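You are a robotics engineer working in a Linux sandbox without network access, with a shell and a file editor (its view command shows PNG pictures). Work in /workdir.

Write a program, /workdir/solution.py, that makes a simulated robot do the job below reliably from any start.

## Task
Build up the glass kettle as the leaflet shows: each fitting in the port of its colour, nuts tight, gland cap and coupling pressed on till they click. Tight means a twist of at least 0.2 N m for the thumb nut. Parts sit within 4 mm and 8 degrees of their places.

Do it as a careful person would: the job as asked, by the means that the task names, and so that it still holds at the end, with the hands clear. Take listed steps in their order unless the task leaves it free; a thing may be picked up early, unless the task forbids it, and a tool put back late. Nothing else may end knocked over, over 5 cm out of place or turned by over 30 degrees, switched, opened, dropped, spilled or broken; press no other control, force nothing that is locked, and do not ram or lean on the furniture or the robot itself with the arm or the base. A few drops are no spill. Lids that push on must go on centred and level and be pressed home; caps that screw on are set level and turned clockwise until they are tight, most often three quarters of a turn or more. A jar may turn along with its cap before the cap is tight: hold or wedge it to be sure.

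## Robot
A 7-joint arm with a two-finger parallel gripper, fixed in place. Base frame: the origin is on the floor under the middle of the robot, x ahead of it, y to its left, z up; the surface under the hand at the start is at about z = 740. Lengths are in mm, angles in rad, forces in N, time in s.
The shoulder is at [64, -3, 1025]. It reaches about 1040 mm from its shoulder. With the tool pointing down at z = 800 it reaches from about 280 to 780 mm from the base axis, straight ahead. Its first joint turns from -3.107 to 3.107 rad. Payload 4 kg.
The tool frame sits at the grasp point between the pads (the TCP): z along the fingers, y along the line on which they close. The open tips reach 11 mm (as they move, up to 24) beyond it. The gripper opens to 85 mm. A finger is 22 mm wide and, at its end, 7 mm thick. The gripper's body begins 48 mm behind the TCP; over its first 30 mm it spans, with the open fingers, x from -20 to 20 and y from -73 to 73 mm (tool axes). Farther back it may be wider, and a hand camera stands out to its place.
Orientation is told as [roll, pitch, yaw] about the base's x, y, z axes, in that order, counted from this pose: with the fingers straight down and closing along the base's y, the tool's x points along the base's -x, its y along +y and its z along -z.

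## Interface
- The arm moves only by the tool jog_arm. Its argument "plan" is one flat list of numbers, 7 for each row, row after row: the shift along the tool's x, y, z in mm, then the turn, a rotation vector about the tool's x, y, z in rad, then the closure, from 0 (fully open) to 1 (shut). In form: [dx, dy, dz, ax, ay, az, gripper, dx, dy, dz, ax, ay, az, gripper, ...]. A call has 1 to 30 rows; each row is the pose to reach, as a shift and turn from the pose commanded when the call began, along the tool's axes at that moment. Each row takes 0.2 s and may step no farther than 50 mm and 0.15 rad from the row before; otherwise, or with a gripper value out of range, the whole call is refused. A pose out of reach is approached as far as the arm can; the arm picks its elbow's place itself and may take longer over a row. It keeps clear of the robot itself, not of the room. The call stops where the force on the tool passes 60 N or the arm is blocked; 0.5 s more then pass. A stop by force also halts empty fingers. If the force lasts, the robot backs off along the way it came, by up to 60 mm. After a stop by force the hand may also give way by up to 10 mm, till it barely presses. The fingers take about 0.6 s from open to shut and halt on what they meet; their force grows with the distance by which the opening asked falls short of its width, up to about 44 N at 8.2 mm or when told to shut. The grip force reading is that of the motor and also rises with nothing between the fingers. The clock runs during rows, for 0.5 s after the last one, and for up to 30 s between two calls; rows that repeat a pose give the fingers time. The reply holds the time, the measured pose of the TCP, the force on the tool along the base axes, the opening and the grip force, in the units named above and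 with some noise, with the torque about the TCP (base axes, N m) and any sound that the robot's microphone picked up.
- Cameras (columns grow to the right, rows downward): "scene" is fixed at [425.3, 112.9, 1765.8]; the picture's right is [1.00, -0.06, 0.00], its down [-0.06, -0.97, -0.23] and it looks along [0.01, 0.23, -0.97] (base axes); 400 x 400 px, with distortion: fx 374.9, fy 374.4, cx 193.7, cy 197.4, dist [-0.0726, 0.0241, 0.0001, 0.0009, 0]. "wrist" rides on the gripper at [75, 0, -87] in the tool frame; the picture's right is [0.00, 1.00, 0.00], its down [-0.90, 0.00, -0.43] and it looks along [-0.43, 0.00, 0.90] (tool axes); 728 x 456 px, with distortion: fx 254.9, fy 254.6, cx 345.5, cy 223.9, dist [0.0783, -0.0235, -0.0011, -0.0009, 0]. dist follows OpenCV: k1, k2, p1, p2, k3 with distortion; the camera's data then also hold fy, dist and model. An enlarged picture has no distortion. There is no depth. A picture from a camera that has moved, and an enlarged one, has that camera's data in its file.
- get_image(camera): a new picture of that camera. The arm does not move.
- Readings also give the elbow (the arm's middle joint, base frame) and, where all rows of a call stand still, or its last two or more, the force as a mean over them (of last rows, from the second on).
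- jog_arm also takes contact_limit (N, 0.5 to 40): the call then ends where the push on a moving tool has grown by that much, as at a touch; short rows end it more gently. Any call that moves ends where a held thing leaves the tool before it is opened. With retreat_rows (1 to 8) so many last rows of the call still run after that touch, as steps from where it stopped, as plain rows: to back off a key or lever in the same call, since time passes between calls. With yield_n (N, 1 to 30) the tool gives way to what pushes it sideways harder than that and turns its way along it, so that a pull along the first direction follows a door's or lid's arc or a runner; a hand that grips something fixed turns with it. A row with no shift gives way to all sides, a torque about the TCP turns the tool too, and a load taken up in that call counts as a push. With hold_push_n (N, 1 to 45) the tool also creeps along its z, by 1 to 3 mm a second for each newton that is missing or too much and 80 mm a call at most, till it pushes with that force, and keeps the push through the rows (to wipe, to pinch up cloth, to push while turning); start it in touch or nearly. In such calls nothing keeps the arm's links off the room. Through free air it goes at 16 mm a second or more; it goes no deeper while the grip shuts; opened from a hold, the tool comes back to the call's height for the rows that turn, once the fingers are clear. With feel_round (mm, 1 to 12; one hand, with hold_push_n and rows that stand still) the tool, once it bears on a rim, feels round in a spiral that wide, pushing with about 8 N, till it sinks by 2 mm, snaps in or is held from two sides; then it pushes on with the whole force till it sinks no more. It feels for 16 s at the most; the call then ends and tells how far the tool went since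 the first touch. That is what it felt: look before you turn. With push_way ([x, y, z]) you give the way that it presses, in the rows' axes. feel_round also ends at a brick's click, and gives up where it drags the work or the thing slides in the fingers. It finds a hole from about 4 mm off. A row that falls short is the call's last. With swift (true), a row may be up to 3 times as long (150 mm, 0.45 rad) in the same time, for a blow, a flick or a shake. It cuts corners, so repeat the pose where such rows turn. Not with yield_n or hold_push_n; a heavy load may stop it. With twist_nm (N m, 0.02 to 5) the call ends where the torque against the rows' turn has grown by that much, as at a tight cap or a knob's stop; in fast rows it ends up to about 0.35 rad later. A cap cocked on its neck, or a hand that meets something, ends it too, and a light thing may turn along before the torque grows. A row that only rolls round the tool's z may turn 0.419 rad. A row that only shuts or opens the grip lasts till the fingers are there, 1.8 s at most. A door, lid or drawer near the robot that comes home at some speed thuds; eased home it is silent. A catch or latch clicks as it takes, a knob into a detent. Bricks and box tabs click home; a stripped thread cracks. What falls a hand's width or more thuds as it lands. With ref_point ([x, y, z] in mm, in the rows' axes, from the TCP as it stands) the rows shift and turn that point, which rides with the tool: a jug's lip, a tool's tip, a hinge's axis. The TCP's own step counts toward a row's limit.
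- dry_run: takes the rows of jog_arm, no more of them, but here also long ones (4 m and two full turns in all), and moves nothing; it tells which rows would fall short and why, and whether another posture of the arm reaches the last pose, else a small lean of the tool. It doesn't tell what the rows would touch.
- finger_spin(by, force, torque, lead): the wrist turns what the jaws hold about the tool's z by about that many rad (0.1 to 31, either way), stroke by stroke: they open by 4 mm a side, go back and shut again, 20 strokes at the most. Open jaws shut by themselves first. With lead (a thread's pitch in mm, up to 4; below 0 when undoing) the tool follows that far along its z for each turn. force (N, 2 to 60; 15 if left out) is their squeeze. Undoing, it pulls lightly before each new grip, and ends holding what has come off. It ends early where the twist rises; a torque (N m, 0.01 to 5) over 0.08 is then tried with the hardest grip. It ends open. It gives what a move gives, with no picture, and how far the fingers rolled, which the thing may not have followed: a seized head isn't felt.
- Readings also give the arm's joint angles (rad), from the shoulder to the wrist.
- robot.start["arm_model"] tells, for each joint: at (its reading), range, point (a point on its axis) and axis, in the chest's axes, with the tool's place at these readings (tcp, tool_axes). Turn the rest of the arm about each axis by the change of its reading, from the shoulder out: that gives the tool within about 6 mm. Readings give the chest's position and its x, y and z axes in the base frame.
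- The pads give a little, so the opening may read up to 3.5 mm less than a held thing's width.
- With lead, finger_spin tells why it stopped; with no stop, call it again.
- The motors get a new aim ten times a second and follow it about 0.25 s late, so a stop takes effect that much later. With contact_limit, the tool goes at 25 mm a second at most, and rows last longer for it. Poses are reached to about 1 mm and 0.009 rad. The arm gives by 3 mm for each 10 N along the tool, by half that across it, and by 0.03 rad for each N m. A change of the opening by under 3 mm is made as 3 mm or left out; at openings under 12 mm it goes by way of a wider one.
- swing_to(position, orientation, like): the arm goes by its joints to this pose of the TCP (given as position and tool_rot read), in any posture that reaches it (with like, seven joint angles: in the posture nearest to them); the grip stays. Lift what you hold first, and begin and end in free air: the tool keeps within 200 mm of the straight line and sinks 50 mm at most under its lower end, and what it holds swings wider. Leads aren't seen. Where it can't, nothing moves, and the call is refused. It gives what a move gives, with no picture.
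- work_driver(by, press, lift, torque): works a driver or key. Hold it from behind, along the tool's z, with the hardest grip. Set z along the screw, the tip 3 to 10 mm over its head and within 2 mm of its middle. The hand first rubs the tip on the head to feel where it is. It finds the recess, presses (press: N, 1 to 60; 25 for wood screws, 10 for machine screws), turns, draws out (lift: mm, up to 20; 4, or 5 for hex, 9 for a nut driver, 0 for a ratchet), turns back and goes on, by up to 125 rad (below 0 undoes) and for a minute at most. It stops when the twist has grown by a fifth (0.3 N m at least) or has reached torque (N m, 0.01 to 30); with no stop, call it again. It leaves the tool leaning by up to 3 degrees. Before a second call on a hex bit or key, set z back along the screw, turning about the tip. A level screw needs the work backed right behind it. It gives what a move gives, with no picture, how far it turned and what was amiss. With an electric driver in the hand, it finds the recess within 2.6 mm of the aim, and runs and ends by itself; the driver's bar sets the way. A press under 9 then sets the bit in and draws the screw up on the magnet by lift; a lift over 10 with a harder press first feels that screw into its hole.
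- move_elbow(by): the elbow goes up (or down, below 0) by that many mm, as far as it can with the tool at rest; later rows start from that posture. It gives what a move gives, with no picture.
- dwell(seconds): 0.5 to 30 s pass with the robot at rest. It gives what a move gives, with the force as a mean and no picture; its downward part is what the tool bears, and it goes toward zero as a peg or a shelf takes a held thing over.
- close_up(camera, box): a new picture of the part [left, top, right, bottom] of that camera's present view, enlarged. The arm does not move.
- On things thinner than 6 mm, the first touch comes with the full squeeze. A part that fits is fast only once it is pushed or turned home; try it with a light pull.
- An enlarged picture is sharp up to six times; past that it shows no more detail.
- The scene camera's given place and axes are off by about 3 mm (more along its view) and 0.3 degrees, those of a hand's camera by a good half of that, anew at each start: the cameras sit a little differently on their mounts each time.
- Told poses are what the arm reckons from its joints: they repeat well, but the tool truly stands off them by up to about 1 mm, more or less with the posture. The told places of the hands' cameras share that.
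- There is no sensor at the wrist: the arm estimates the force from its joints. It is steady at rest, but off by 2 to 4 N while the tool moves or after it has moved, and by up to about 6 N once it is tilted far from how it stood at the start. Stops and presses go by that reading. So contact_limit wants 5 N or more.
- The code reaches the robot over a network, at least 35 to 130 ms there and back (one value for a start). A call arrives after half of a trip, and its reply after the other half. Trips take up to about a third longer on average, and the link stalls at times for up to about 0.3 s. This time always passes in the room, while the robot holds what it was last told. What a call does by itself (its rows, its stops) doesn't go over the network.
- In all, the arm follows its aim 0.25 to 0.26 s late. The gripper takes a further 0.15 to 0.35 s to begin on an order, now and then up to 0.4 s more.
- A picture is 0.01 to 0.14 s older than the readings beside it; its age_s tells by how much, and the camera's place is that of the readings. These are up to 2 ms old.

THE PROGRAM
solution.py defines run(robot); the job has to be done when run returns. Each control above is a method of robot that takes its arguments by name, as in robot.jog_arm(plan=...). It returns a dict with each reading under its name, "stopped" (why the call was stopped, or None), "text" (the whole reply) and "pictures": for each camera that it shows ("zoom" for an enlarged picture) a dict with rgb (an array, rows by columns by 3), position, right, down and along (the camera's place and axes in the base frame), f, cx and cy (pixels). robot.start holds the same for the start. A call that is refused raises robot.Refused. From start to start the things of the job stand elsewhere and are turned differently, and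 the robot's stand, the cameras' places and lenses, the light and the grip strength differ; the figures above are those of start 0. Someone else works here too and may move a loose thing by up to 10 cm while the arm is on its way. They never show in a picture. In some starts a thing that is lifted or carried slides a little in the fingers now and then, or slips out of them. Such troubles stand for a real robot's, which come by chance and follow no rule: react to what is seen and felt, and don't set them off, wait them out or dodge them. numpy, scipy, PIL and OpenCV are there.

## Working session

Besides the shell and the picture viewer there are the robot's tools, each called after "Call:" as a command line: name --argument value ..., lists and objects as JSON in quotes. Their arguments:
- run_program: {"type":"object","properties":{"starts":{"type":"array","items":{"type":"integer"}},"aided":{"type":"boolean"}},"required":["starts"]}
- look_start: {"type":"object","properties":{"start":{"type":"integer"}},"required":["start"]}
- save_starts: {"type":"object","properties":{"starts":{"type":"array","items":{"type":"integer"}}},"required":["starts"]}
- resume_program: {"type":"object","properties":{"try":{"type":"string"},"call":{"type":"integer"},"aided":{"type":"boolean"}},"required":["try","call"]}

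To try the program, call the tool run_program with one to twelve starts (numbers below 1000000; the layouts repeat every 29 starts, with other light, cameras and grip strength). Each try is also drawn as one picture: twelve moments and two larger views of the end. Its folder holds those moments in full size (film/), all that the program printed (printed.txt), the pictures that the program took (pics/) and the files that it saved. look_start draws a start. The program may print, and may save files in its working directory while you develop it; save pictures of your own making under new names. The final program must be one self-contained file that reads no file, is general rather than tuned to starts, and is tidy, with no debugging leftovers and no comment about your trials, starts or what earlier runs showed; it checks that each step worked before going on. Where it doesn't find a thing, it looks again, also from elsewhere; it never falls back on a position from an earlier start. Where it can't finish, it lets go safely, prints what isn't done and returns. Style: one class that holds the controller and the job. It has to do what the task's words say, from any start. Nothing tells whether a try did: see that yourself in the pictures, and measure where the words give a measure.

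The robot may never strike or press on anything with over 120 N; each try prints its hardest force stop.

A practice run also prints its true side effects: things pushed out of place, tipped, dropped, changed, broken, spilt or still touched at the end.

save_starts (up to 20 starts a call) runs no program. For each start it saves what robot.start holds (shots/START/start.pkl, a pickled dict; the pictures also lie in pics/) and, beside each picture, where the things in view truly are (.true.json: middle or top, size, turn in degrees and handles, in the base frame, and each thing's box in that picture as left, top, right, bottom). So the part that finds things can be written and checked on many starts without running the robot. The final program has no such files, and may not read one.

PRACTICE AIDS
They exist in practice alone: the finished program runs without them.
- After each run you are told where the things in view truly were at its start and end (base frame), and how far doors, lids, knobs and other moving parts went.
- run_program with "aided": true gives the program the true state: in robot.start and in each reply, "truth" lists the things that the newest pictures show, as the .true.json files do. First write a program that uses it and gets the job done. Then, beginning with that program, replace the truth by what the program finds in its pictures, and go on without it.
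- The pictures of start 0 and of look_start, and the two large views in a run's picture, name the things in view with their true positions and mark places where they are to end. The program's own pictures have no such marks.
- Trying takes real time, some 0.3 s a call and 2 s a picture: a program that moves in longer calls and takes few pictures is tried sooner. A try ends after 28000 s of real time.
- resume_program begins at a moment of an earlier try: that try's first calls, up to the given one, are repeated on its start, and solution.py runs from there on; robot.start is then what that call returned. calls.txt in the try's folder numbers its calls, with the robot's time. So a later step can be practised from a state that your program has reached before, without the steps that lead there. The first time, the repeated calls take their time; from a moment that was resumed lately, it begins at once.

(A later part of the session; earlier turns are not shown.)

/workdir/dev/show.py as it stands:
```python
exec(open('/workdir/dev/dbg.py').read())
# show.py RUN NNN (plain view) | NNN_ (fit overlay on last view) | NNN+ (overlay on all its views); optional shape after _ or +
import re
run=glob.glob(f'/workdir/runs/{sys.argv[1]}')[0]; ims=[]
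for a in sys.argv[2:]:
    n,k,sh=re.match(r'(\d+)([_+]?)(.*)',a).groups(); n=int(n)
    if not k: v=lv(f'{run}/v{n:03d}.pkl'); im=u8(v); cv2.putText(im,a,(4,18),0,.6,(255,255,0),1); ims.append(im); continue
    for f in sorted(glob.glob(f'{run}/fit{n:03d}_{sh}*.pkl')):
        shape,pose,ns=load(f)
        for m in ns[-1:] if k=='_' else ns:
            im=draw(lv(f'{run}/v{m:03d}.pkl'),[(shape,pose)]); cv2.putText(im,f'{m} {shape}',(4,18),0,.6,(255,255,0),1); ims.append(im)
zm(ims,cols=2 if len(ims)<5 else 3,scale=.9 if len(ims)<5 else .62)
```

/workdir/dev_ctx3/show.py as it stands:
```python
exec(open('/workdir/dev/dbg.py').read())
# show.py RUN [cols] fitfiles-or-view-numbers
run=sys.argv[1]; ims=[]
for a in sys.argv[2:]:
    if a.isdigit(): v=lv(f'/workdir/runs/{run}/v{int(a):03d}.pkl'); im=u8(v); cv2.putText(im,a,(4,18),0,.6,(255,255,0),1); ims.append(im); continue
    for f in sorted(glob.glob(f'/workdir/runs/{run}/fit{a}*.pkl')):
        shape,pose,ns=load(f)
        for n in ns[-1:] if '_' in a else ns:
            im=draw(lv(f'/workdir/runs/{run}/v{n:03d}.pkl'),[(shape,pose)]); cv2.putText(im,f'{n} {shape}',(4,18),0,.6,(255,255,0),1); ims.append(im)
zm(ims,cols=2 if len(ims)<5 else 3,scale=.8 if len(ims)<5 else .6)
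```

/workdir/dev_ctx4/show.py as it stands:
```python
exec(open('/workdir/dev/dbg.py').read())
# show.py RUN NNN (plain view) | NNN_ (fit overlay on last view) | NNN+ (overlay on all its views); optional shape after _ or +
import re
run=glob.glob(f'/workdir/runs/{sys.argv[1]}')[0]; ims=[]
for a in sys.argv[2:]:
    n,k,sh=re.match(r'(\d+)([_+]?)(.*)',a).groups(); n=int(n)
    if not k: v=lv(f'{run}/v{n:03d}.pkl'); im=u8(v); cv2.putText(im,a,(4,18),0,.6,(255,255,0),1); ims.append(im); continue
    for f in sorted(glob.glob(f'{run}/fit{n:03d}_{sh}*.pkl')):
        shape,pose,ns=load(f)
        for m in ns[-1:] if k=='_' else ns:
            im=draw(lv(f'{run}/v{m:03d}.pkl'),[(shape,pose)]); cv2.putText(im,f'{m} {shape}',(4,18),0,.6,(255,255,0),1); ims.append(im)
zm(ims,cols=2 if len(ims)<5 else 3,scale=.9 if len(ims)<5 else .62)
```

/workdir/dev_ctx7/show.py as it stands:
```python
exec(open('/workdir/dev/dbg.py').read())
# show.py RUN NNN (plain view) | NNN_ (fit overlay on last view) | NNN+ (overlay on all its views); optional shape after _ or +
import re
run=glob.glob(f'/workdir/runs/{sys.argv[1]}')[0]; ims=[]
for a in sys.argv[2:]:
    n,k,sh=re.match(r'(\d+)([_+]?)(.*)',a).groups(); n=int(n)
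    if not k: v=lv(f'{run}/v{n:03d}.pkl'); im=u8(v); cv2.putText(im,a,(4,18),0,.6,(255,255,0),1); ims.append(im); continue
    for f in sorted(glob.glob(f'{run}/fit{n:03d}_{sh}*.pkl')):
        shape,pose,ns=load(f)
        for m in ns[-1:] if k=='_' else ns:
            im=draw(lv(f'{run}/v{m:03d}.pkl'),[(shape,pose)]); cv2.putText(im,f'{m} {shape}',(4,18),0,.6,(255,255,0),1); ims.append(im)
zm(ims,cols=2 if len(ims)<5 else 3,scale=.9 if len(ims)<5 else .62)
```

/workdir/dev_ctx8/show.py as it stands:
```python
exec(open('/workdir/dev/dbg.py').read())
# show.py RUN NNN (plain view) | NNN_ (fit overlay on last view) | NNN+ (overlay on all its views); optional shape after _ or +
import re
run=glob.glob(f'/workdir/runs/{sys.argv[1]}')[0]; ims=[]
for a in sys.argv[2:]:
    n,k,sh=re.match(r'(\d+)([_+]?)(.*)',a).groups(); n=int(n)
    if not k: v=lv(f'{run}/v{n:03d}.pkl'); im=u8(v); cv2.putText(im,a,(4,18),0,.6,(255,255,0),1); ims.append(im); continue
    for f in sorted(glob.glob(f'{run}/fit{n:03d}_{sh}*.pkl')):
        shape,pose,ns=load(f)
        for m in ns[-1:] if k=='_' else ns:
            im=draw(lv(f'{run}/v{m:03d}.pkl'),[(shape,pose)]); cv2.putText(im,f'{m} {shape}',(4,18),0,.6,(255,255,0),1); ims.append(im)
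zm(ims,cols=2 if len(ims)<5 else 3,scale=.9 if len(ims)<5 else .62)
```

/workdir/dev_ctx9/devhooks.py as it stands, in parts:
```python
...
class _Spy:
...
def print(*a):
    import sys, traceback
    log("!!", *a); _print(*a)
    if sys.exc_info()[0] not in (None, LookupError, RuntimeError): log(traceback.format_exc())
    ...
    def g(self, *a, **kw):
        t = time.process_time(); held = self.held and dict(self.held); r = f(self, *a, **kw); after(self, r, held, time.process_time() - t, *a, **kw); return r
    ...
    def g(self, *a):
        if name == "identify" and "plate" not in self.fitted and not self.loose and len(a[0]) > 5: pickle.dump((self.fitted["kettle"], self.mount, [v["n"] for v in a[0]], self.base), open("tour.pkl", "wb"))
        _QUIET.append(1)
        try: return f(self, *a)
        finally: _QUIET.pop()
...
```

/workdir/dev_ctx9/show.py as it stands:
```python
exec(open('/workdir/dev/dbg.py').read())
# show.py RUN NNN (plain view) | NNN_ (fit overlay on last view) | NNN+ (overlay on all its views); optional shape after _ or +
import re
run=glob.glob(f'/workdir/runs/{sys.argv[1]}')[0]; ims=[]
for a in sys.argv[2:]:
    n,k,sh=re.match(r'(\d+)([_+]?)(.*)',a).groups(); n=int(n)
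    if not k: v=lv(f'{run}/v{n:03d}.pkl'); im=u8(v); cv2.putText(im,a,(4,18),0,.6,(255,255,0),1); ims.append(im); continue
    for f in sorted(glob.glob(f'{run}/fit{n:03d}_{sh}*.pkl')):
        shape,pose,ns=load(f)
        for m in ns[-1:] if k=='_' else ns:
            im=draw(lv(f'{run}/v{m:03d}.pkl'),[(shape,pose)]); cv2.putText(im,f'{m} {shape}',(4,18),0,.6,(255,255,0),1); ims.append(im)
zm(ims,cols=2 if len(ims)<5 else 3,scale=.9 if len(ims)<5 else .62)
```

View /workdir/pics/m.png

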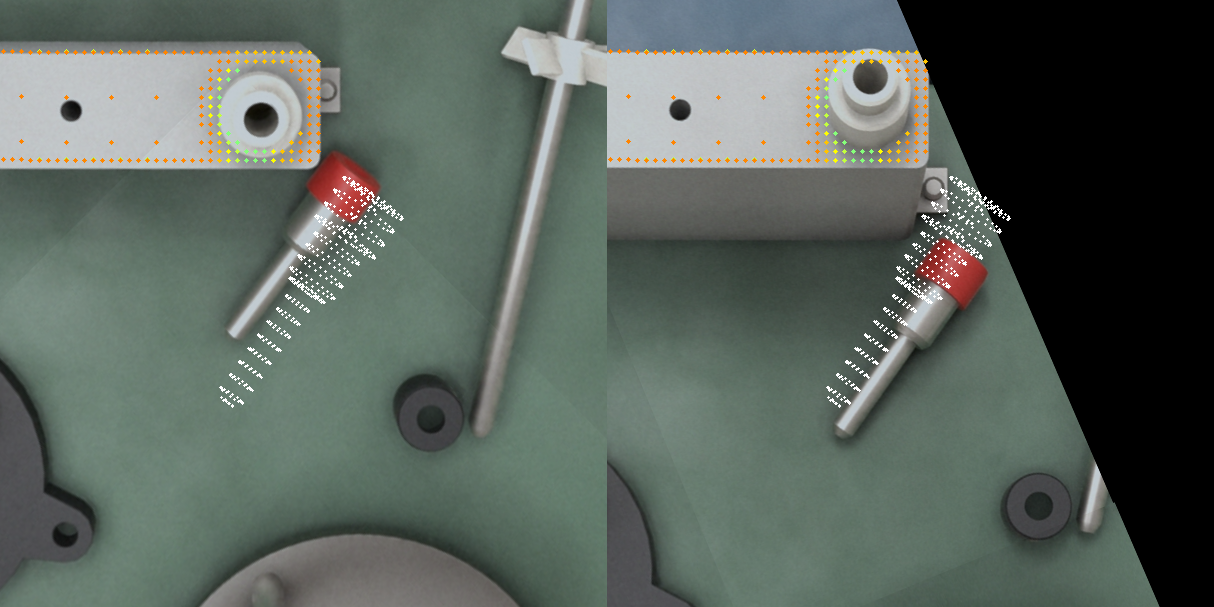

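```bash
cd /workdir && echo 153; W=160 ./B 035_start153 7; echo 180; W=160 ./B 035_start180 22 1;  echo 156; W=160 ./B 035_start156 9
```

```text
153
JUDGE nut 2 [248,250] [ 367. -329. 749.] tilt 0 merit 1.21
MEASURE 250 nut 2 d [-1.41 -0.07 -2.48] tilt 0.0 ta 0.0 sup 0.88 
JUDGE nut 2 [250] [ 366. -329. 748.] tilt 0 merit 1.23
 #251 t390 j 1 p [367.7,-328.5,807.9] f [-1.4,0.2,0.5] w 47.1 0.0 
 #252 t392 j 7 CL p [367.2,-329.4,776.2] f [-0.3,0.2,-0.4] w 47.1 0.0 
 #253 t393 j 4 CL p [367.3,-330.0,768.2] f [-0.4,0.3,0.0] w 47.1 0.1 
 #254 t394 j 1 p [367.3,-329.9,768.1] f [0.0,0.1,-0.2] w 16.3 0.1 
!! Trying again: the fingers missed the nut 2.
180
 #677 t1318 j 4 p [487.9,248.3,918.7] f [0.0,3.3,0.1] w 46.5 0.0 
 #678 t1320 j 2 p [487.1,248.3,988.9] f [0.1,2.3,-0.4] w 46.5 0.1 
 #679 t1324 swing 0 p [446.2,369.1,1043.8] f [0.8,-1.0,1.1] w 46.5 0.1 
 #680 t1325 j 2 p [447.3,368.9,1044.6] f [0.9,-0.1,0.9] w 46.5 0.0 
 #682 t1327 j 5 p [488.0,312.0,1003.6] f [-0.4,1.3,-0.8] w 46.5 0.0 
MEASURE 683 pocket d [ 1.95 -0.3 -6.28] tilt 0.0 ta 0.1 sup 0.29 
MEASURE 683 pocket d [ 1.08 -0.72 -6.08] tilt 0.0 ta 0.1 sup 0.17 
MEASURE 683 pocket d [ 1.99 0.05 -6.62] tilt 0.0 ta 0.1 sup 0.23 
MEASURE 683 pocket d [ 1.09 -5.64 2.43] tilt 0.0 ta 0.1 sup 0.20 
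CHECK pocket None
 #684 t1330 j 6 p [471.9,395.7,1044.1] f [-0.7,-0.6,0.6] w 46.5 0.1 
 #686 t1331 j 5 p [514.5,337.4,1003.5] f [-0.3,1.8,1.4] w 46.5 0.1 
 #688 t1338 j 5 p [471.9,395.1,1044.5] f [0.2,0.9,0.5] w 46.5 0.1 
 #690 t1340 j 5 p [513.8,338.5,1003.9] f [-1.6,1.9,1.4] w 46.5 0.1 
FOLLOW [513.85 338.53 740. ]
 #692 t1342 j 6 p [446.6,369.4,1043.6] f [0.4,-0.5,1.6] w 46.5 0.0 
 #694 t1344 j 5 p [487.9,312.9,1003.9] f [-1.5,1.2,2.3] w 46.5 0.0 
MEASURE 695 pocket d [ 3.82 1.22 -2.62] tilt 0.0 ta 0.1 sup 0.26 
MEASURE 695 pocket d [ 2.14 -0.41 -4.94] tilt 0.0 ta 0.1 sup 0.24 
MEASURE 695 pocket d [1.08 4.11 1.11] tilt 0.0 ta 0.1 sup 0.17 
MEASURE 695 pocket d [ 1.1 4.23 -2.54] tilt 0.0 ta 0.1 sup 0.17 
CHECK pocket None
!! Trying again: the pocket doesn't sit in its place.
156
 #180 t284 j 5 p [288.2,437.1,858.6] f [-2.5,0.9,-2.4] w 48.7 0.0 
MEASURE 181 plate d [-0.37 -0.14 -0.17] tilt 0.1 ta 0.1 sup 0.74 
JUDGE plate [179,181] [287. 437. 762.] tilt 0 merit 0.92
MEASURE 181 plate d [-0.02 0.03 -0.14] tilt 0.0 ta 0.0 sup 0.74 
JUDGE plate [181] [287. 437. 762.] tilt 0 merit 0.90
 #182 t287 j 1 p [286.8,437.0,833.1] f [-1.4,-0.1,-2.7] w 48.7 0.1 
 #183 t289 j 7 CL p [287.8,436.8,801.4] f [-3.1,1.3,-2.1] w 48.7 0.1 
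 #184 t290 j 4 CL p [288.4,436.8,793.6] f [-2.9,0.9,-2.0] w 48.7 0.0 
 #185 t292 j 1 p [287.9,437.2,793.5] f [-2.7,0.7,-3.4] w 17.7 0.1 
!! Trying again: the fingers missed the plate.
--
 #234 t381 j 4 CL p [477.2,443.2,992.6] f [-1.6,-0.4,-4.1] w 26.0 59.8 
 #235 t382 j 4 CL p [478.1,444.4,983.9] f [-1.4,-0.2,-5.6] w 26.0 59.6 
 #236 t386 j 15 CL p [477.8,444.4,937.0] f [-2.0,1.6,-5.8] w 26.0 59.5 12: TOUCH 
 #237 t387 j 6 CL p [477.8,444.3,937.0] f [-2.1,0.7,-6.0] w 26.0 59.2 3: TOUCH 
 #238 t395 j 1 {push: 16.0,'feel_round': 4.0} p [477.3,453.8,928.0] f [-1.7,-0.7,-3.7] w 26.0 59.1 1: it sank and bears again,or is held from two sides; the com
 #239 t396 j 4 CL p [477.8,453.8,927.9] f [-4.6,1.3,-4.5] w 26.0 59.3 3: TOUCH 
 #240 t413 j 1 {push: 16.0,'feel_round': 4.0} p [475.0,456.2,925.4] f [-5.2,-3.7,1.9] w 26.0 59.1 {'the tool went since the first touch': [-3.0,2.4,-2.6]}
 #241 t415 j 6 CL p [475.8,455.8,925.2] f [-1.6,-0.7,-2.9] w 26.0 59.6 4: TOUCH 
 #242 t418 j 12 p [471.5,456.1,929.5] f [-2.0,3.7,-12.6] w 26.0 59.5 12: the arm was blocked; the commanded pose is now the measured one {'stops so far': 1}
!! Trying again: the hand ran into something.
 #243 t420 j 3 p [468.7,450.4,936.6] f [-1.2,-0.3,0.6] w 26.4 59.2 3: the arm was blocked; the commanded pose is now the measured one {'stops so far': 2}
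!! Trying again: the hand ran into something.
--
JUDGE condenser [878,880,882] [546. 300. 756.] tilt 90 merit 1.31
MEASURE 882 condenser d [ 0.32 -0.54 -0.24] tilt 0.2 ta 89.9 sup 0.52 
JUDGE condenser [882] [546. 300. 756.] tilt 90 merit 1.29
 #883 t1703 j 1 p [599.8,321.6,811.0] f [-1.0,1.2,-1.8] w 47.1 0.1 {'stops so far': 2}
 #884 t1705 j 7 CL p [599.3,320.7,779.3] f [-2.8,0.8,0.4] w 47.1 0.0 {'stops so far': 2}
 #885 t1706 j 4 CL p [599.4,320.1,771.2] f [-2.4,0.5,-2.1] w 47.1 0.0 {'stops so far': 2}
 #886 t1708 j 1 p [599.4,320.0,771.4] f [-2.2,0.3,-2.3] w 23.6 59.0 {'stops so far': 2}
 #887 t1710 j 5 p [599.6,320.0,811.7] f [-2.0,1.4,-3.3] w 23.6 58.8 {'stops so far': 2}
 #888 t1712 j 5 p [588.9,316.9,937.7] f [-2.6,0.2,-0.9] w 14.9 0.1 4: the held thing left the tool; the commanded pose is now the measured one {'stops so far': 
!! Trying again: the condenser slipped out of the fingers.
```

```bash
cd /workdir && W=170 ./C 035_start156 218 275 | grep -v JUDGE; python3 dev/show.py 035_start156 230_ 233+
```

```text
 #218 t344 j 5 p [300.6,374.4,859.1] f [-3.5,0.4,-1.8] w 48.7 0.2 
MEASURE 219 plate d [ 0.33 -0.14 -0.73] tilt 0.1 rel [ -76.29 -174.35 -0.44] tiltabs 0.1 support 0.73 
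MEASURE 219 plate d [-0.18 -0.12 0.25] tilt 0.1 rel [ -76.33 -174.57 -0.2 ] tiltabs 0.1 support 0.72 
 #220 t346 j 1 p [302.1,374.8,832.5] f [-2.8,-0.4,-1.8] w 48.7 0.1 
 #221 t348 j 7 CL p [300.5,373.7,801.4] f [-1.5,0.4,-1.0] w 48.7 0.0 
 #222 t350 j 4 CL p [302.3,374.9,793.3] f [-1.2,0.6,-0.9] w 48.7 0.1 
 #223 t351 j 1 p [302.1,374.7,793.2] f [-1.7,0.5,0.0] w 26.4 49.6 
 #224 t353 j 5 p [302.1,374.4,833.4] f [-0.7,-0.8,-7.8] w 26.4 49.7 
 #225 t355 j 4 p [302.5,374.6,1008.7] f [-3.1,0.6,-8.2] w 26.4 49.2 
 #226 t364 swing 0 p [507.0,380.0,1067.8] f [-4.3,-1.5,-6.2] w 26.0 59.8 
 #227 t365 j 2 p [507.0,380.1,1067.6] f [-4.3,-1.6,-6.2] w 26.0 59.1 
HELD 229 plate [0.04 0.28 0.08] [-0.05 -0.73 0.01] support 0.30 cpu 9.9 was 
 #230 t377 j 5 p [477.5,444.1,1027.2] f [-2.3,0.0,-6.2] w 26.0 59.5 
MEASURE 231 kettle d [ 0.25 0.09 -0.03] tilt 0.0 rel [ 0.12 0.24 -0.03] tiltabs 0.0 support 0.38 
 #232 t378 j 1 p [477.3,442.8,1012.4] f [-1.6,-0.6,-5.8] w 26.0 60.0 
 #233 t380 j 4 CL p [477.7,443.6,1001.9] f [-3.5,0.9,-5.6] w 26.0 59.4 
 #234 t381 j 4 CL p [477.2,443.2,992.6] f [-1.6,-0.4,-4.1] w 26.0 59.8 
 #235 t382 j 4 CL p [478.1,444.4,983.9] f [-1.4,-0.2,-5.6] w 26.0 59.6 
 #236 t386 j 15 CL p [477.8,444.4,937.0] f [-2.0,1.6,-5.8] w 26.0 59.5 12: TOUCH 
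 #237 t387 j 6 CL p [477.8,444.3,937.0] f [-2.1,0.7,-6.0] w 26.0 59.2 3: TOUCH 
 #238 t395 j 1 {push: 16.0,'feel_round': 4.0} p [477.3,453.8,928.0] f [-1.7,-0.7,-3.7] w 26.0 59.1 1: it sank and bears again,or is held from two sides; the commanded pos
 #239 t396 j 4 CL p [477.8,453.8,927.9] f [-4.6,1.3,-4.5] w 26.0 59.3 3: TOUCH 
 #240 t413 j 1 {push: 16.0,'feel_round': 4.0} p [475.0,456.2,925.4] f [-5.2,-3.7,1.9] w 26.0 59.1 {'the tool went since the first touch': [-3.0,2.4,-2.6]}
 #241 t415 j 6 CL p [475.8,455.8,925.2] f [-1.6,-0.7,-2.9] w 26.0 59.6 4: TOUCH 
 #242 t418 j 12 p [471.5,456.1,929.5] f [-2.0,3.7,-12.6] w 26.0 59.5 12: the arm was blocked; the commanded pose is now the measured one {'stops so far': 1}
!! Trying again: the hand ran into something.
 #243 t420 j 3 p [468.7,450.4,936.6] f [-1.2,-0.3,0.6] w 26.4 59.2 3: the arm was blocked; the commanded pose is now the measured one {'stops so far': 2}
!! Trying again: the hand ran into something.
 #244 t422 j 3 p [427.2,406.3,1043.5] f [-1.1,1.5,-7.3] w 26.0 59.4 {'stops so far': 2}
 #245 t432 swing 0 p [302.4,375.3,1048.5] f [-2.5,1.9,-4.2] w 26.0 59.6 {'stops so far': 2}
 #246 t434 j 6 p [302.2,373.6,837.8] f [-1.3,-0.4,-6.1] w 26.0 59.4 {'stops so far': 2}
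 #247 t436 j 8 CL p [302.5,374.6,802.2] f [-2.6,0.4,-2.2] w 26.0 59.6 {'stops so far': 2}
 #248 t438 j 5 CL p [302.3,374.3,797.5] f [-2.1,0.4,-3.1] w 26.0 59.0 5: TOUCH {'stops so far': 2}
 #249 t439 j 3 CL p [302.7,374.9,797.6] f [-2.3,0.2,-4.2] w 26.0 59.2 3: TOUCH {'stops so far': 2}
 #250 t440 j 1 p [302.7,375.0,797.7] f [-1.7,-0.6,-1.3] w 48.7 0.0 {'stops so far': 2}
 #251 t442 j 4 p [303.0,374.4,832.7] f [-3.3,0.1,-3.4] w 48.7 0.0 {'stops so far': 2}
 #252 t443 j 3 p [302.8,374.7,937.6] f [-2.0,1.1,-3.7] w 48.7 0.0 {'stops so far': 2}
 #253 t451 swing 0 p [529.9,396.5,1036.4] f [-1.1,0.1,-1.8] w 48.7 0.1 {'stops so far': 2}
 #254 t452 j 2 p [529.5,395.8,1035.4] f [-2.2,1.2,-0.8] w 48.7 0.1 {'stops so far': 2}
 #256 t454 j 5 p [478.8,444.0,995.9] f [-3.7,1.6,-1.2] w 48.7 0.0 {'stops so far': 2}
 #258 t460 j 5 p [526.6,396.0,1036.8] f [-4.3,1.1,-0.8] w 48.7 0.0 {'stops so far': 2}
 #260 t461 j 5 p [475.5,443.2,995.6] f [-3.0,-0.3,-2.8] w 48.7 0.0 {'stops so far': 2}
FOLLOW [475.83 443.63 740. ]
PLAN plate cost 1.19 on [ 0. 0. 53.48] lean 0 pickz -1.00 open 49 rel 49 short 0 cpu 4.0 
PLAN nut 1 cost 1.13 on [ 0. 0. 27.57] lean 0 pickz -1.00 open 47 rel 47 short 0 cpu 1.6 
PLAN nut 2 cost 1.01 on [ 0. 0. 27.57] lean 0 pickz -1.00 open 47 rel 47 short 0 cpu 1.2 
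PLAN thermometer cost 2.12 on [-5.17 12.34 87.5 ] lean 90 pickz -0.97 open 56 rel 56 short 0 cpu 0.9 
 #262 t471 j 1 p [475.6,443.3,1003.4] f [-2.4,0.9,-2.6] w 48.7 0.1 {'stops so far': 2}
 #263 t477 swing 0 p [331.7,438.1,1003.1] f [-0.2,0.0,-2.9] w 48.7 0.1 {'stops so far': 2}
 #264 t478 j 4 p [331.9,437.1,897.9] f [-0.5,0.2,0.0] w 48.7 0.0 {'stops so far': 2}
 #266 t480 j 5 p [301.2,373.7,858.6] f [-2.1,0.5,-2.7] w 48.7 0.1 {'stops so far': 2}
MEASURE 267 plate d [-0.82 -0.69 -0.02] tilt 0.1 rel [ -80.79 -170.64 -0.47] tiltabs 0.1 support 0.74 
MEASURE 267 plate d [-0.11 0.04 0.05] tilt 0.1 rel [ -80.9 -170.69 -0.41] tiltabs 0.1 support 0.74 
 #268 t482 j 1 p [300.5,373.7,832.6] f [-2.4,-1.3,-2.2] w 48.7 0.1 {'stops so far': 2}
 #269 t484 j 7 CL p [300.2,373.8,801.6] f [-2.4,-0.4,-1.9] w 48.7 0.1 {'stops so far': 2}
 #270 t486 j 4 CL p [301.0,373.7,792.5] f [-1.6,2.5,-1.6] w 48.7 0.0 {'stops so far': 2}
 #271 t487 j 1 p [301.0,373.5,793.6] f [-2.9,-0.7,-2.3] w 26.4 49.8 {'stops so far': 2}
 #272 t489 j 5 p [301.0,373.7,833.2] f [-1.8,-0.4,-7.0] w 26.0 48.2 {'stops so far': 2}
 #273 t491 j 4 p [301.1,372.8,1008.1] f [-4.1,0.4,-6.6] w 26.0 48.2 {'stops so far': 2}
 #274 t500 swing 0 p [447.4,380.1,1067.6] f [-2.0,0.3,-4.5] w 26.0 48.2 {'stops so far': 2}
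 #275 t501 j 2 p [447.3,380.1,1067.7] f [-2.0,0.1,-4.5] w 26.0 47.9 {'stops so far': 2}
HELD 277 plate [-0.39 -0.05 -0.18] [ 0.04 0.15 -0.04] support 0.28 cpu 9.7 was Traceback (most recent call last):
  File "/workdir/dev/show.py", line 12, in <module>
    zm(ims,cols=2 if len(ims)<5 else 3,scale=.9 if len(ims)<5 else .62)
    ~~^^^^^^^^^^^^^^^^^^^^^^^^^^^^^^^^^^^^^^^^^^^^^^^^^^^^^^^^^^^^^^^^^
  File "/workdir/zm.py", line 10, in zm
    w=max(i.shape[1] for i in ims);h=max(i.shape[0] for i in ims);rows=(len(ims)+cols-1)//cols
ValueError: max() iterable argument is empty
```

```bash
cd /workdir && W=170 ./C 035_start180 655 677 | grep -v JUDGE; W=150 ./S 035_start180 "pocket doesn" "state.*pocket" | grep -v MEAS
```

```text
 #655 t1276 j 7 CL p [375.7,484.5,780.3] f [-0.9,1.6,1.0] w 44.5 0.0 
 #656 t1277 j 4 CL p [375.3,485.9,773.0] f [1.5,1.9,1.2] w 44.5 0.2 
 #657 t1279 j 1 p [374.7,486.3,773.0] f [0.2,0.9,-0.2] w 23.5 42.4 
 #658 t1280 j 5 p [375.2,486.6,812.9] f [-0.4,0.2,-3.4] w 23.5 41.8 
 #659 t1284 j 14 p [529.6,255.1,1068.0] f [0.8,1.2,-0.2] w 23.5 42.1 
 #661 t1286 j 7 p [446.9,369.1,1067.8] f [-0.6,1.5,-0.6] w 23.5 42.0 
 #663 t1288 j 5 p [487.1,311.6,1028.7] f [-1.1,0.5,-0.3] w 23.5 42.5 
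MEASURE 664 plate d [0.26 0.12 0.34] tilt 0.0 rel [ 0.04 0.1 112.34] tiltabs 0.1 support 0.64 
 #665 t1290 j 2 p [487.2,311.8,1091.4] f [0.0,0.3,0.4] w 23.5 42.3 
 #666 swing_to REFUSED it found no way there; nothing moved
 #667 t1296 j 22 p [486.8,292.0,1093.6] f [-0.9,3.2,-0.6] w 23.5 42.3 
 #668 t1298 j 4 p [488.4,290.6,987.2] f [1.4,2.7,0.1] w 23.5 41.9 
HELD 669 pocket [-5.88 0.39 7.29] [ -0.02 -14.78 0.05] support 0.46 cpu 4.3 was 
 #670 t1304 j 2 p [487.7,283.7,972.7] f [1.5,2.5,1.5] w 23.5 41.9 
 #671 t1305 j 4 CL p [487.0,284.8,964.7] f [0.5,2.8,1.5] w 23.5 42.0 
 #672 t1307 j 4 CL p [487.1,283.5,955.9] f [0.4,2.7,1.5] w 23.5 42.0 
 #673 t1308 j 5 CL p [488.2,283.2,946.0] f [0.0,2.3,3.8] w 23.5 42.0 
 #674 t1309 j 8 CL p [487.8,283.5,944.9] f [0.6,2.0,-0.2] w 23.5 41.5 3: TOUCH 
 #675 t1316 j 1 {push: 16.0,'feel_round': 4.0} p [487.4,278.4,901.1] f [1.2,1.6,0.9] w 23.2 41.2 1: it sank and bears again,or is held from two sides; the commanded pose 
INSERT pocket True [-2.34 -5.9 7.87]
 #676 t1317 j 1 p [487.4,278.4,901.1] f [1.3,1.9,0.5] w 46.5 0.2 
 #677 t1318 j 4 p [487.9,248.3,918.7] f [0.0,3.3,0.1] w 46.5 0.0 
!! Trying again: the pocket doesn't sit in its place.
PLAN pocket cost 1.33 on [ 3.32 1.56 95.68] lean 15 pickz -0.97 open 46 rel 46 short 0 cpu 10.7 
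PLAN condenser cost 3.57 on [ -4.02 -15.94 58.11] lean 135 pickz -0.69 open 40 rel 54 short 0 cpu 2.5 
JUDGE pocket [701,703,705] [487. 301. 855.] tilt 0 merit 0.43
JUDGE pocket [705] [484. 306. 849.] tilt 0 merit 0.48
!! Trying again: the pocket isn't where it was.
CHECK pocket None
SURVEY cpu 18 20159 588
== state 817 survey
!! Trying again: the pocket isn't to be found.
CHECK pocket None
PLAN pocket cost 1.57 on [-5.24 -8.52 96.36] lean 45 pickz -0.99 open 46 rel 46 short 0 cpu 10.4 
PLAN condenser cost 3.60 on [ -4.02 -15.94 58.11] lean 135 pickz -0.69 open 40 rel 54 short 0 cpu 2.5 
JUDGE pocket [853,855,857] [486. 277. 864.] tilt 39 merit 0.80
JUDGE pocket [857] [486. 277. 864.] tilt 38 merit 0.80
HELD 867 pocket [0.21 0.38 0.07] [-0.01 -0.1 0.01] support 0.68 cpu 4.2 was 
INSERT pocket True [-0.03 0.15 -0.08]
CHECK pocket -0.99
== state 884 pocket
```

```bash
cd /workdir && ls runs/035_start180/ | grep -E "v6[5-9]|fit6[5-9]" | tr '\n' ' '; python3 dev/show.py 035_start180 660 662 669_ 683; W=170 ./C 035_start180 645 669 | grep -E "HELD|PLAN|j |swing" | head -30
```

```text
fit653_pocket.pkl fit664_plate.pkl fit669_pocket.pkl fit683_pocket.pkl fit695_pocket.pkl v651.pkl v653.pkl v660.pkl v662.pkl v664.pkl v669.pkl v681.pkl v683.pkl v685.pkl v687.pkl v689.pkl v691.pkl v693.pkl v695.pkl  #646 t1258 j 5 p [513.7,338.4,1043.3] f [0.3,1.2,0.0] w 44.5 0.0 
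PLAN pocket cost 2.72 on [11.62 16.5 80.63] lean 75 pickz -0.93 open 46 rel 46 short 8 cpu 3.5 
PLAN condenser cost 3.54 on [ -4.02 -15.94 58.11] lean 135 pickz -0.69 open 40 rel 54 short 0 cpu 2.7 
 #648 t1268 j 10 p [412.0,546.3,877.9] f [-0.6,0.3,1.3] w 44.5 0.1 
 #650 t1270 j 8 p [313.6,517.9,878.0] f [-0.8,-0.3,-0.8] w 44.5 0.0 
 #652 t1272 j 5 p [375.9,486.4,837.9] f [-0.3,0.8,0.5] w 44.5 0.1 
 #654 t1274 j 1 p [375.4,486.7,813.2] f [-0.1,-0.4,0.4] w 44.5 0.1 
 #655 t1276 j 7 CL p [375.7,484.5,780.3] f [-0.9,1.6,1.0] w 44.5 0.0 
 #656 t1277 j 4 CL p [375.3,485.9,773.0] f [1.5,1.9,1.2] w 44.5 0.2 
 #657 t1279 j 1 p [374.7,486.3,773.0] f [0.2,0.9,-0.2] w 23.5 42.4 
 #658 t1280 j 5 p [375.2,486.6,812.9] f [-0.4,0.2,-3.4] w 23.5 41.8 
 #659 t1284 j 14 p [529.6,255.1,1068.0] f [0.8,1.2,-0.2] w 23.5 42.1 
 #661 t1286 j 7 p [446.9,369.1,1067.8] f [-0.6,1.5,-0.6] w 23.5 42.0 
 #663 t1288 j 5 p [487.1,311.6,1028.7] f [-1.1,0.5,-0.3] w 23.5 42.5 
 #665 t1290 j 2 p [487.2,311.8,1091.4] f [0.0,0.3,0.4] w 23.5 42.3 
 #666 swing_to REFUSED it found no way there; nothing moved
 #667 t1296 j 22 p [486.8,292.0,1093.6] f [-0.9,3.2,-0.6] w 23.5 42.3 
 #668 t1298 j 4 p [488.4,290.6,987.2] f [1.4,2.7,0.1] w 23.5 41.9 
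HELD 669 pocket [-5.88 0.39 7.29] [ -0.02 -14.78 0.05] support 0.46 cpu 4.3 was 
```

View /workdir/pics/m.png

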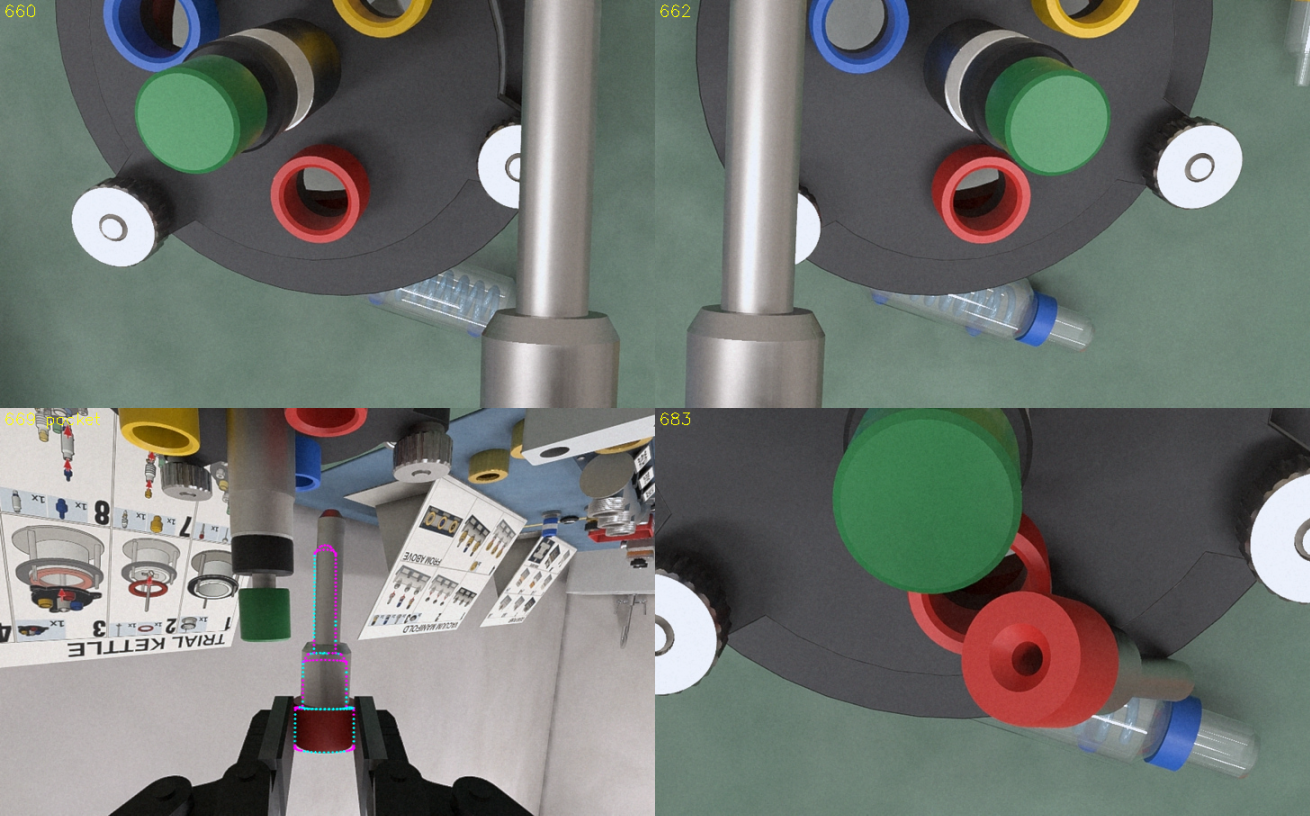

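```bash
cd /workdir && cat dev/t32.py; sed -n '/^def outline_of/,$p' dev/c_vision.py | head -230
```

```text
# offline measure_held on logged cases: t32.py RUNGLOB shapes...
exec(open('/workdir/dev/dbg.py').read())
src=''.join(open(f).read() for f in sorted(glob.glob('/workdir/dev/[a-h]_*.py'))); exec(src)
import re
A=lambda s:np.array([float(x) for x in s.split()]); ims=[]
for f in sorted(glob.glob(f'/workdir/runs/{sys.argv[1]}/log.txt')):
    run=f[:-8]
    for l in open(f):
        m=re.match(r'HELD (\d+) (\w+)( \d)? \[(.*?)\] \[(.*?)\] support (\S+)',l)
        if m and m[2] in sys.argv[2:]:
            n=int(m[1]); shape,pose,_=load(f'{run}/fit{n:03d}_{m[2]}.pkl'); v=lv(f'{run}/v{n:03d}.pkl')
            h=compose(inverse(v['tool']),pose); R0=turn(np.radians(A(m[5]))).T@h[1]
            g=placed(inverse(h),UP*16+A(m[4])); was=(UP*16-R0@g,R0)
            k=KettleBuilder.__new__(KettleBuilder); k.tool=v['tool']; k.width=v['width']; k.held={'name':shape,'pose':was}; k.picture=lambda *a,**kw:v
            t=time.time(); k.measure_held(); p=k.held['pose']; P=compose(k.tool,p)
            sup=fit(shape,P,[v],[1e-3]*3+[1e-5]*3,0,.4,.4)[1]
            print(run[-3:],n,shape,'old',A(m[4]),A(m[5]),m[6],'| new',(placed(p,g)-UP*16).round(1),np.degrees(turn_of(p[1]@R0.T)).round(1),'%.2f t%.0f'%(sup,time.time()-t)); ims.append(draw(v,[(shape,P)]))
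zm(ims[:4],cols=2,scale=.9)
def outline_of(faces, eye, spacing):
    """Points and directions along all rims and flanks of a shape, and which of them are flanks."""
    points, ways, flank = [], [], []
    rims = np.unique(np.vstack([faces[:, :4], faces[:, [0, 1, 4, 5]]]).round(1), axis=0)
    for x, y, r, h in rims[rims[:, 2] > 1]:
        count = int(np.clip(2 * np.pi * r / spacing, 12, 140))
        out = heading(np.arange(count) * 2 * np.pi / count)
        points.append([x, y, h] + r * out)
        ways.append(np.cross(UP, out))
        flank += [False] * count
    for x, y, r0, h0, r1, h1, _ in faces[np.abs(faces[:, 5] - faces[:, 3]) > 2.5]:
        count = int(np.clip(abs(h1 - h0) / spacing, 1, 40))
        slope = (r1 - r0) / (h1 - h0)
        h = h0 + (h1 - h0) * (np.arange(count) + 0.5) / count
        r = r0 + slope * (h - h0)
        cosine = (r[0] + slope * (eye[2] - h[0])) / max(np.hypot(eye[0] - x, eye[1] - y), 1e-6)
        for side in (-1, 1) if abs(cosine) < 1 else ():
            out = heading(azimuth(eye[:2] - [x, y]) + side * np.arccos(cosine))
            points.append([x, y, 0] + r[:, None] * out + h[:, None] * UP)
            ways.append(np.tile(unit(slope * out + UP), (count, 1)))
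            flank += [True] * count
    return np.vstack(points), np.vstack(ways), np.array(flank)


def opponent_of(view):
    """The picture as brightness, two colour differences and greyness, which highlights and shade leave alone."""
    if "opponent" not in view:
        rgb = cv2.GaussianBlur(view["rgb"] * view["gains"], (0, 0), 0.8)
        logs = np.log(rgb + 6)
        grey = -330 * np.hypot(logs[..., 0] - logs[..., 1] - 0.04, logs[..., 2] - logs[..., 1])
        view["opponent"] = np.dstack([rgb @ np.float32(OPPONENT.T), np.maximum(grey, -100)])
    return view["opponent"]


def sample(image, pixels):
    return cv2.remap(image, np.float32(pixels), None, cv2.INTER_LINEAR, borderMode=cv2.BORDER_REPLICATE)


def edges_of(shape, pose, view, others=()):
    """The edges of a shape that a view should show, each with the change of colour across it."""
    faces = SHAPES[shape]
    eye = placed(inverse(pose), view["eye"])
    points, ways, flank = outline_of(faces, eye, max(1.5, 4 * np.linalg.norm(eye) / view["f"]))
    keep = in_picture(view, project(view, placed(pose, points))[0], 3) & ~behind_hand(view, placed(pose, points))
    points, ways, flank = points[keep], ways[keep], flank[keep]
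    across = unit(np.cross(ways, points - eye))
    (near_a, a), (near_b, b) = (cast(faces, eye, unit(points + side * across - eye)) for side in (0.3, -0.3))
    distance = np.linalg.norm(points - eye, axis=1)
    keep = (np.maximum(near_a, near_b) > distance - 1.0) & (np.minimum(near_a, near_b) < distance + 4.0)
    keep &= (a != BLADES) & (b != BLADES) & ~((a == b) & (flank | np.isin(a, (GLASS, COIL, HOLE, MIRROR, BLACK))))
    keep &= ~(np.isin(a, (GLASS, COIL)) & np.isin(b, (GLASS, COIL)))
    for other, other_pose in others:
        to_other = inverse(other_pose)
        origin = placed(to_other, view["eye"])
        keep &= cast(SHAPES[other], origin, unit(placed(to_other, placed(pose, points)) - origin))[0] > distance - 0.5
    if keep.sum() <= 10:
        return None
    points, across, flank = points[keep], across[keep] * np.where(a > b, -1, 1)[keep, None], flank[keep]
    a, b = np.minimum(a, b)[keep], np.maximum(a, b)[keep]
    change = (TYPICAL[a] - TYPICAL[b]) @ OPPONENT.T
    change[(a <= GREEN) & (b != HOLE), 0] = 0
    change = np.c_[unit(change), np.zeros(len(a))]
    unsigned = (a == b) | (a > WHITE)
    shiny = np.isin(a, (STEEL, MIRROR)) & (b == AIR)
    weight = np.where(shiny & flank, 0.15, np.where(unsigned, 0.4, 1.0))
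    beyond = sample(opponent_of(view), project(view, placed(pose, points - 3.5 * across))[0][None])[0]
    sight = unit(eye)
    mirrors_ceiling = (sight * [1, 1, -1]) @ pose[1][2] > 0.3
    grey = (a == STEEL) & (b == AIR) & (beyond[:, 3] < -40) & mirrors_ceiling
    change[grey], unsigned[grey], weight[grey] = (0, 0, 0, 1), False, 1.0
    points = points + 0.45 * across * (grey & flank)[:, None]
    return {"points": points, "across": across, "change": change, "unsigned": unsigned, "weight": weight}


def edge_pixels(edges, pose, view):
    """Where the edges lie in the picture, the directions across them, and their size of a pixel."""
    pixels, depth = project(view, placed(pose, edges["points"]))
    normals = unit(project(view, placed(pose, edges["points"] + edges["across"]))[0] - pixels)
    return pixels, normals, depth / view["f"]


def edge_strength(edges, view, pixels, normals, blur=0.8):
    """Contrast of the expected kind, and the brightness, at a row of pixels for each edge."""
    image = cv2.GaussianBlur(opponent_of(view), (0, 0), blur) if blur > 0.8 else opponent_of(view)
    across, along = 1.5 * blur * normals[:, None], normals[:, None, ::-1] * [1, -1]
    a, b = (sum(sample(image, pixels + side * across + k * along) for k in (-1.5, 0, 1.5)) / 3 for side in (1, -1))
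    signed = np.maximum(np.einsum("nkc,nc->nk", a - b, edges["change"]), 0)
    contrast = np.where(edges["unsigned"][:, None], np.linalg.norm((a - b)[..., :3], axis=-1), signed)
    return contrast, (a[..., 0] + b[..., 0]) / 2 + 25


def nearest_edges(edges, pose, view, reach):
    """For each edge: how far off (mm) the likeliest edge within reach lies, and how distinct it is."""
    pixels, normals, scale = edge_pixels(edges, pose, view)
    span = max(reach / np.median(scale), 2.0)
    stride = max(0.5, span / 30)
    steps = np.arange(-np.ceil(span / stride) - 1, np.ceil(span / stride) + 2) * stride
    contrast, brightness = edge_strength(edges, view, pixels[:, None] + steps[:, None] * normals[:, None], normals)
    left, mid, right = contrast[:, :-2], contrast[:, 1:-1], contrast[:, 2:]
    relative = mid / brightness[:, 1:-1]
    merit = ((mid >= left) & (mid > right)) * relative ** 2 / (relative ** 2 + 0.09 ** 2)
    best = (merit * np.exp(-(steps[1:-1] / span) ** 2)).argmax(1)
    rows = np.arange(len(best))
    left, mid, right = left[rows, best], mid[rows, best], right[rows, best]
    offset = steps[1:-1][best] + stride * np.clip((right - left) / (2 * (2 * mid - left - right) + 1e-6), -0.5, 0.5)
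    crossing = edge_strength({**edges, "unsigned": rows >= 0}, view, (pixels + offset[:, None] * normals)[:, None],
                             normals[:, ::-1] * [1, -1])[0][:, 0]
    return offset * scale, merit[rows, best] / (1 + (crossing / (0.45 * mid + 3)) ** 4), scale


def best_shift(pairs, pose, shifts, step):
    """Of shifts that lie a step apart, the one that lays a pose's edges on the most contrast in their views."""
    total = 0
    for edges, view in pairs:
        pixels, normals, scale = edge_pixels(edges, pose, view)
        centre, stride = placed(pose, edges["points"].mean(0)), max(step / np.median(scale), 1.0)
        moves = np.round((project(view, centre + shifts)[0] - project(view, centre)[0]) / stride)
        moves, index = np.unique(moves, axis=0, return_inverse=True)
        contrast, brightness = edge_strength(edges, view, pixels[:, None] + stride * moves, normals, max(0.6 * stride, 0.8))
        total = total + (edges["weight"] @ (contrast / (contrast + 0.15 * brightness)))[index.ravel()]
    return shifts[total.argmax()]


def fit(shape, pose, views, spread, search=0.0, reach=2.0, finest=0.7, others=(), mount=None, about=None,
        axes=np.eye(3)):
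    """Fits a pose to the edges in some views.

    spread tells how far the pose may be off (three shifts, three turns, along axes and about a point).
    With mount, the hand camera's place on its mount is fitted too, in place.
    Returns the pose and the share of its edges that the views bear out.
    """
    middle = UP * length_of(shape) / 2 if about is None else about
    start = (placed(pose, middle), pose[1])
    basis = np.kron(np.eye(2), axes)
    count = 6 if mount is None else 12
    belief = np.diag(1 / np.array([1.0] * 6 + [2.0] * 3 + [0.004] * 3) ** 2)[:count, :count]
    belief[:6, :6] = basis @ np.diag(1 / np.array(spread, float) ** 2) @ basis.T

    def visible():
        pairs = [(edges_of(shape, pose, view, others), view) for view in views]
        return [pair for pair in pairs if pair[0]]

    pairs = visible()
    if pairs and search:
        step = max(0.6, search / (9 if min(spread[:3]) > 1 else 18))
        counts = [int(min(search, 2 * s) / step) for s in spread[:3]]
        shifts = step * np.array(list(itertools.product(*(range(-n, n + 1) for n in counts)))) @ axes.T
        pose = (pose[0] + best_shift(pairs, pose, shifts, step), pose[1])
    support = 0.0
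    for k, within in enumerate(np.geomspace(reach, finest, 9)):
        pairs = visible() if k % 3 == 0 else pairs
        if not pairs:
            return pose, 0.0
        centre = placed(pose, middle)
        state = np.r_[centre - start[0], turn_of(pose[1] @ start[1].T), () if mount is None else mount]
        normal, gradient, borne, due = belief.copy(), -belief @ state, 0.0, 0.0
        for edges, view in pairs:
            offset, merit, scale = nearest_edges(edges, pose, view, within)
            points, across = placed(pose, edges["points"]), edges["across"] @ pose[1].T
            rows = [across, np.cross(points - centre, across)]
            if mount is not None:
                rows += [-across @ view["tool"][1], -np.cross(points - view["eye"], across) @ view["tool"][1]]
            rows = np.hstack(rows)
            noise = 0.35 * within + 0.3 * scale
            weight = edges["weight"] * merit / (1 + (offset / noise) ** 2) / noise ** 2
            normal += rows.T @ (rows * weight[:, None])
            gradient += rows.T @ (offset * weight)
            borne += edges["weight"] @ (merit * (np.abs(offset) < 0.65 * finest + 0.7 * scale))
            due += edges["weight"].sum()
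        change = np.linalg.solve(normal, gradient)
        rotation = turn(change[3:6]) @ pose[1]
        pose, support = (centre + change[:3] - rotation @ middle, rotation), borne / due
        if mount is not None:
            mount += change[6:]
            for view in views:
                remount(view, mount)
    return pose, support
```

```bash
cd /workdir && ls runs | sed 's/_start.*//' | uniq -c | tr '\n' ' '; echo; grep -h "^HELD" runs/0[23]*/log.txt | wc -l; grep "^HELD" runs/0[23]*/log.txt | sed -E 's/ +/ /g; s/\[ /[/g; s/runs.//; s/.log.txt:HELD//; s/cpu [0-9.]+//' | python3 -c "
import sys,re
for l in sys.stdin:
    v=[[float(x) for x in g.split()] for g in re.findall(r'\[(.*?)\]',l)[:2]]
    if max(map(abs,v[0]))>2.5 or max(map(abs,v[1]))>3: print(l.strip()[:170])
"
```

```text
      1 003       1 004       1 005       1 006       3 007       1 008       1 009      12 010       1 011       1 012       1 013       1 014       1 015       1 016       1 017       1 018       1 019       1 020       1 021       3 022       3 023       6 024      10 025       8 026       3 028       8 029       8 030       8 031       8 032       1 033       1 034       8 035 
492
024_start30 890 pocket [0.51 -0.46 0.22] [0.01 -3.19 -0.01] support 0.53
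024_start30 1000 pocket [3. 0.24 1.24] [0. -1.7 -0. ] support 0.76
024_start30 1280 pocket [-0.56 -0.76 7.69] [0. 26.96 -0. ] support 0.60
024_start33 255 stirrer [4.84 -0.76 6.07] [0.05 -14.41 -0.04] support 0.75
024_start37 266 stirrer [-4.29 -0.12 2.29] [0. -5.29 -0.01] support 0.68
024_start37 363 stirrer [-2.58 0.85 1.28] [-0. 4.72 -0.07] support 0.63
024_start37 410 stirrer [-5.26 0.51 0.67] [-0. 5.64 -0.06] support 0.49
029_start79 158 stirrer [0.2 0.02 -0.49] [-0. -12.8 0. ] support 0.73  ERR [-1.9 0.3 -0.1] -1 was ERR [-9.7 4.8 -1.8] -14
030_start102 163 stirrer [0.48 -0.13 1.16] [-0. -3.16 0.01] support 0.59  ERR [-0.4 0.1 -1.9] 2 was ERR [-1.3 -1.1 -1.3] -1
030_start102 673 pocket [0.1 -0.05 2.58] [0. 10.95 -0.01] support 0.46  ERR [-1.5 -5. -0.6] 11 was ERR [-0.3 -0.5 -0.6] 0
030_start103 162 stirrer [1.09 0.09 0.85] [0.01 -3.75 -0.01] support 0.70  ERR [0.4 -1.9 -0.6] 2 was ERR [0.8 -2.9 0.7] -2
030_start104 185 stirrer [2.5 0.53 -0.81] [-0.03 -7.33 0.08] support 0.59  ERR [-0.5 0.6 0. ] 0 was ERR [-4.2 1. 1.4] -7
030_start99 616 coupling [0.22 1.36 0.51] [-0. -19.25 0. ] support 0.55  ERR [-0.8 1.5 -0.6] 19 was ERR [-1.6 -0.1 -0.2] 0
031_start119 303 stirrer [1.25 0.64 -1.04] [-0.03 -10.69 0.08] support 0.47  ERR [0.4 -1.2 -0.8] 2 was ERR [2.6 -7. -0.7] -9
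032_start146 653 pocket [-1.67 -0.08 2.51] [0.01 0.68 -0.02] support 0.66  was
032_start147 123 ring [-0.37 -1.27 -0.26] [0.01 -4.6 0.03] support 0.43  was
032_start147 210 stirrer [1.55 -0.25 0.78] [0. -8. -0.] support 0.51  was
032_start147 858 thermometer [-1.55 -0.53 0.39] [0. 6.83 0. ] support 0.70  was
032_start148 181 stirrer [2.18 0.54 -1.13] [-0. -7.49 0.01] support 0.61  was
032_start150 204 plate [-0.32 -0.24 6.53] [0.03 -0.05 -0.62] support 0.66  was
032_start150 737 funnel [0.27 0.42 0.04] [0. -3.76 0.01] support 0.47  was
032_start151 201 stirrer [6.32 0.52 6.08] [-0. -7.44 0. ] support 0.75  was
032_start151 231 plate [-0.75 -0.06 6.46] [-0.13 -0.33 0.37] support 0.70  was
035_start153 795 funnel [2.62 -0.42 2.86] [-0.03 0.85 0.04] support 0.68  was
035_start177 182 stirrer [-1.73 0.17 -1.75] [-0. 3.39 -0.01] support 0.65  was
035_start180 669 pocket [-5.88 0.39 7.29] [-0.02 -14.78 0.05] support 0.46  was
```

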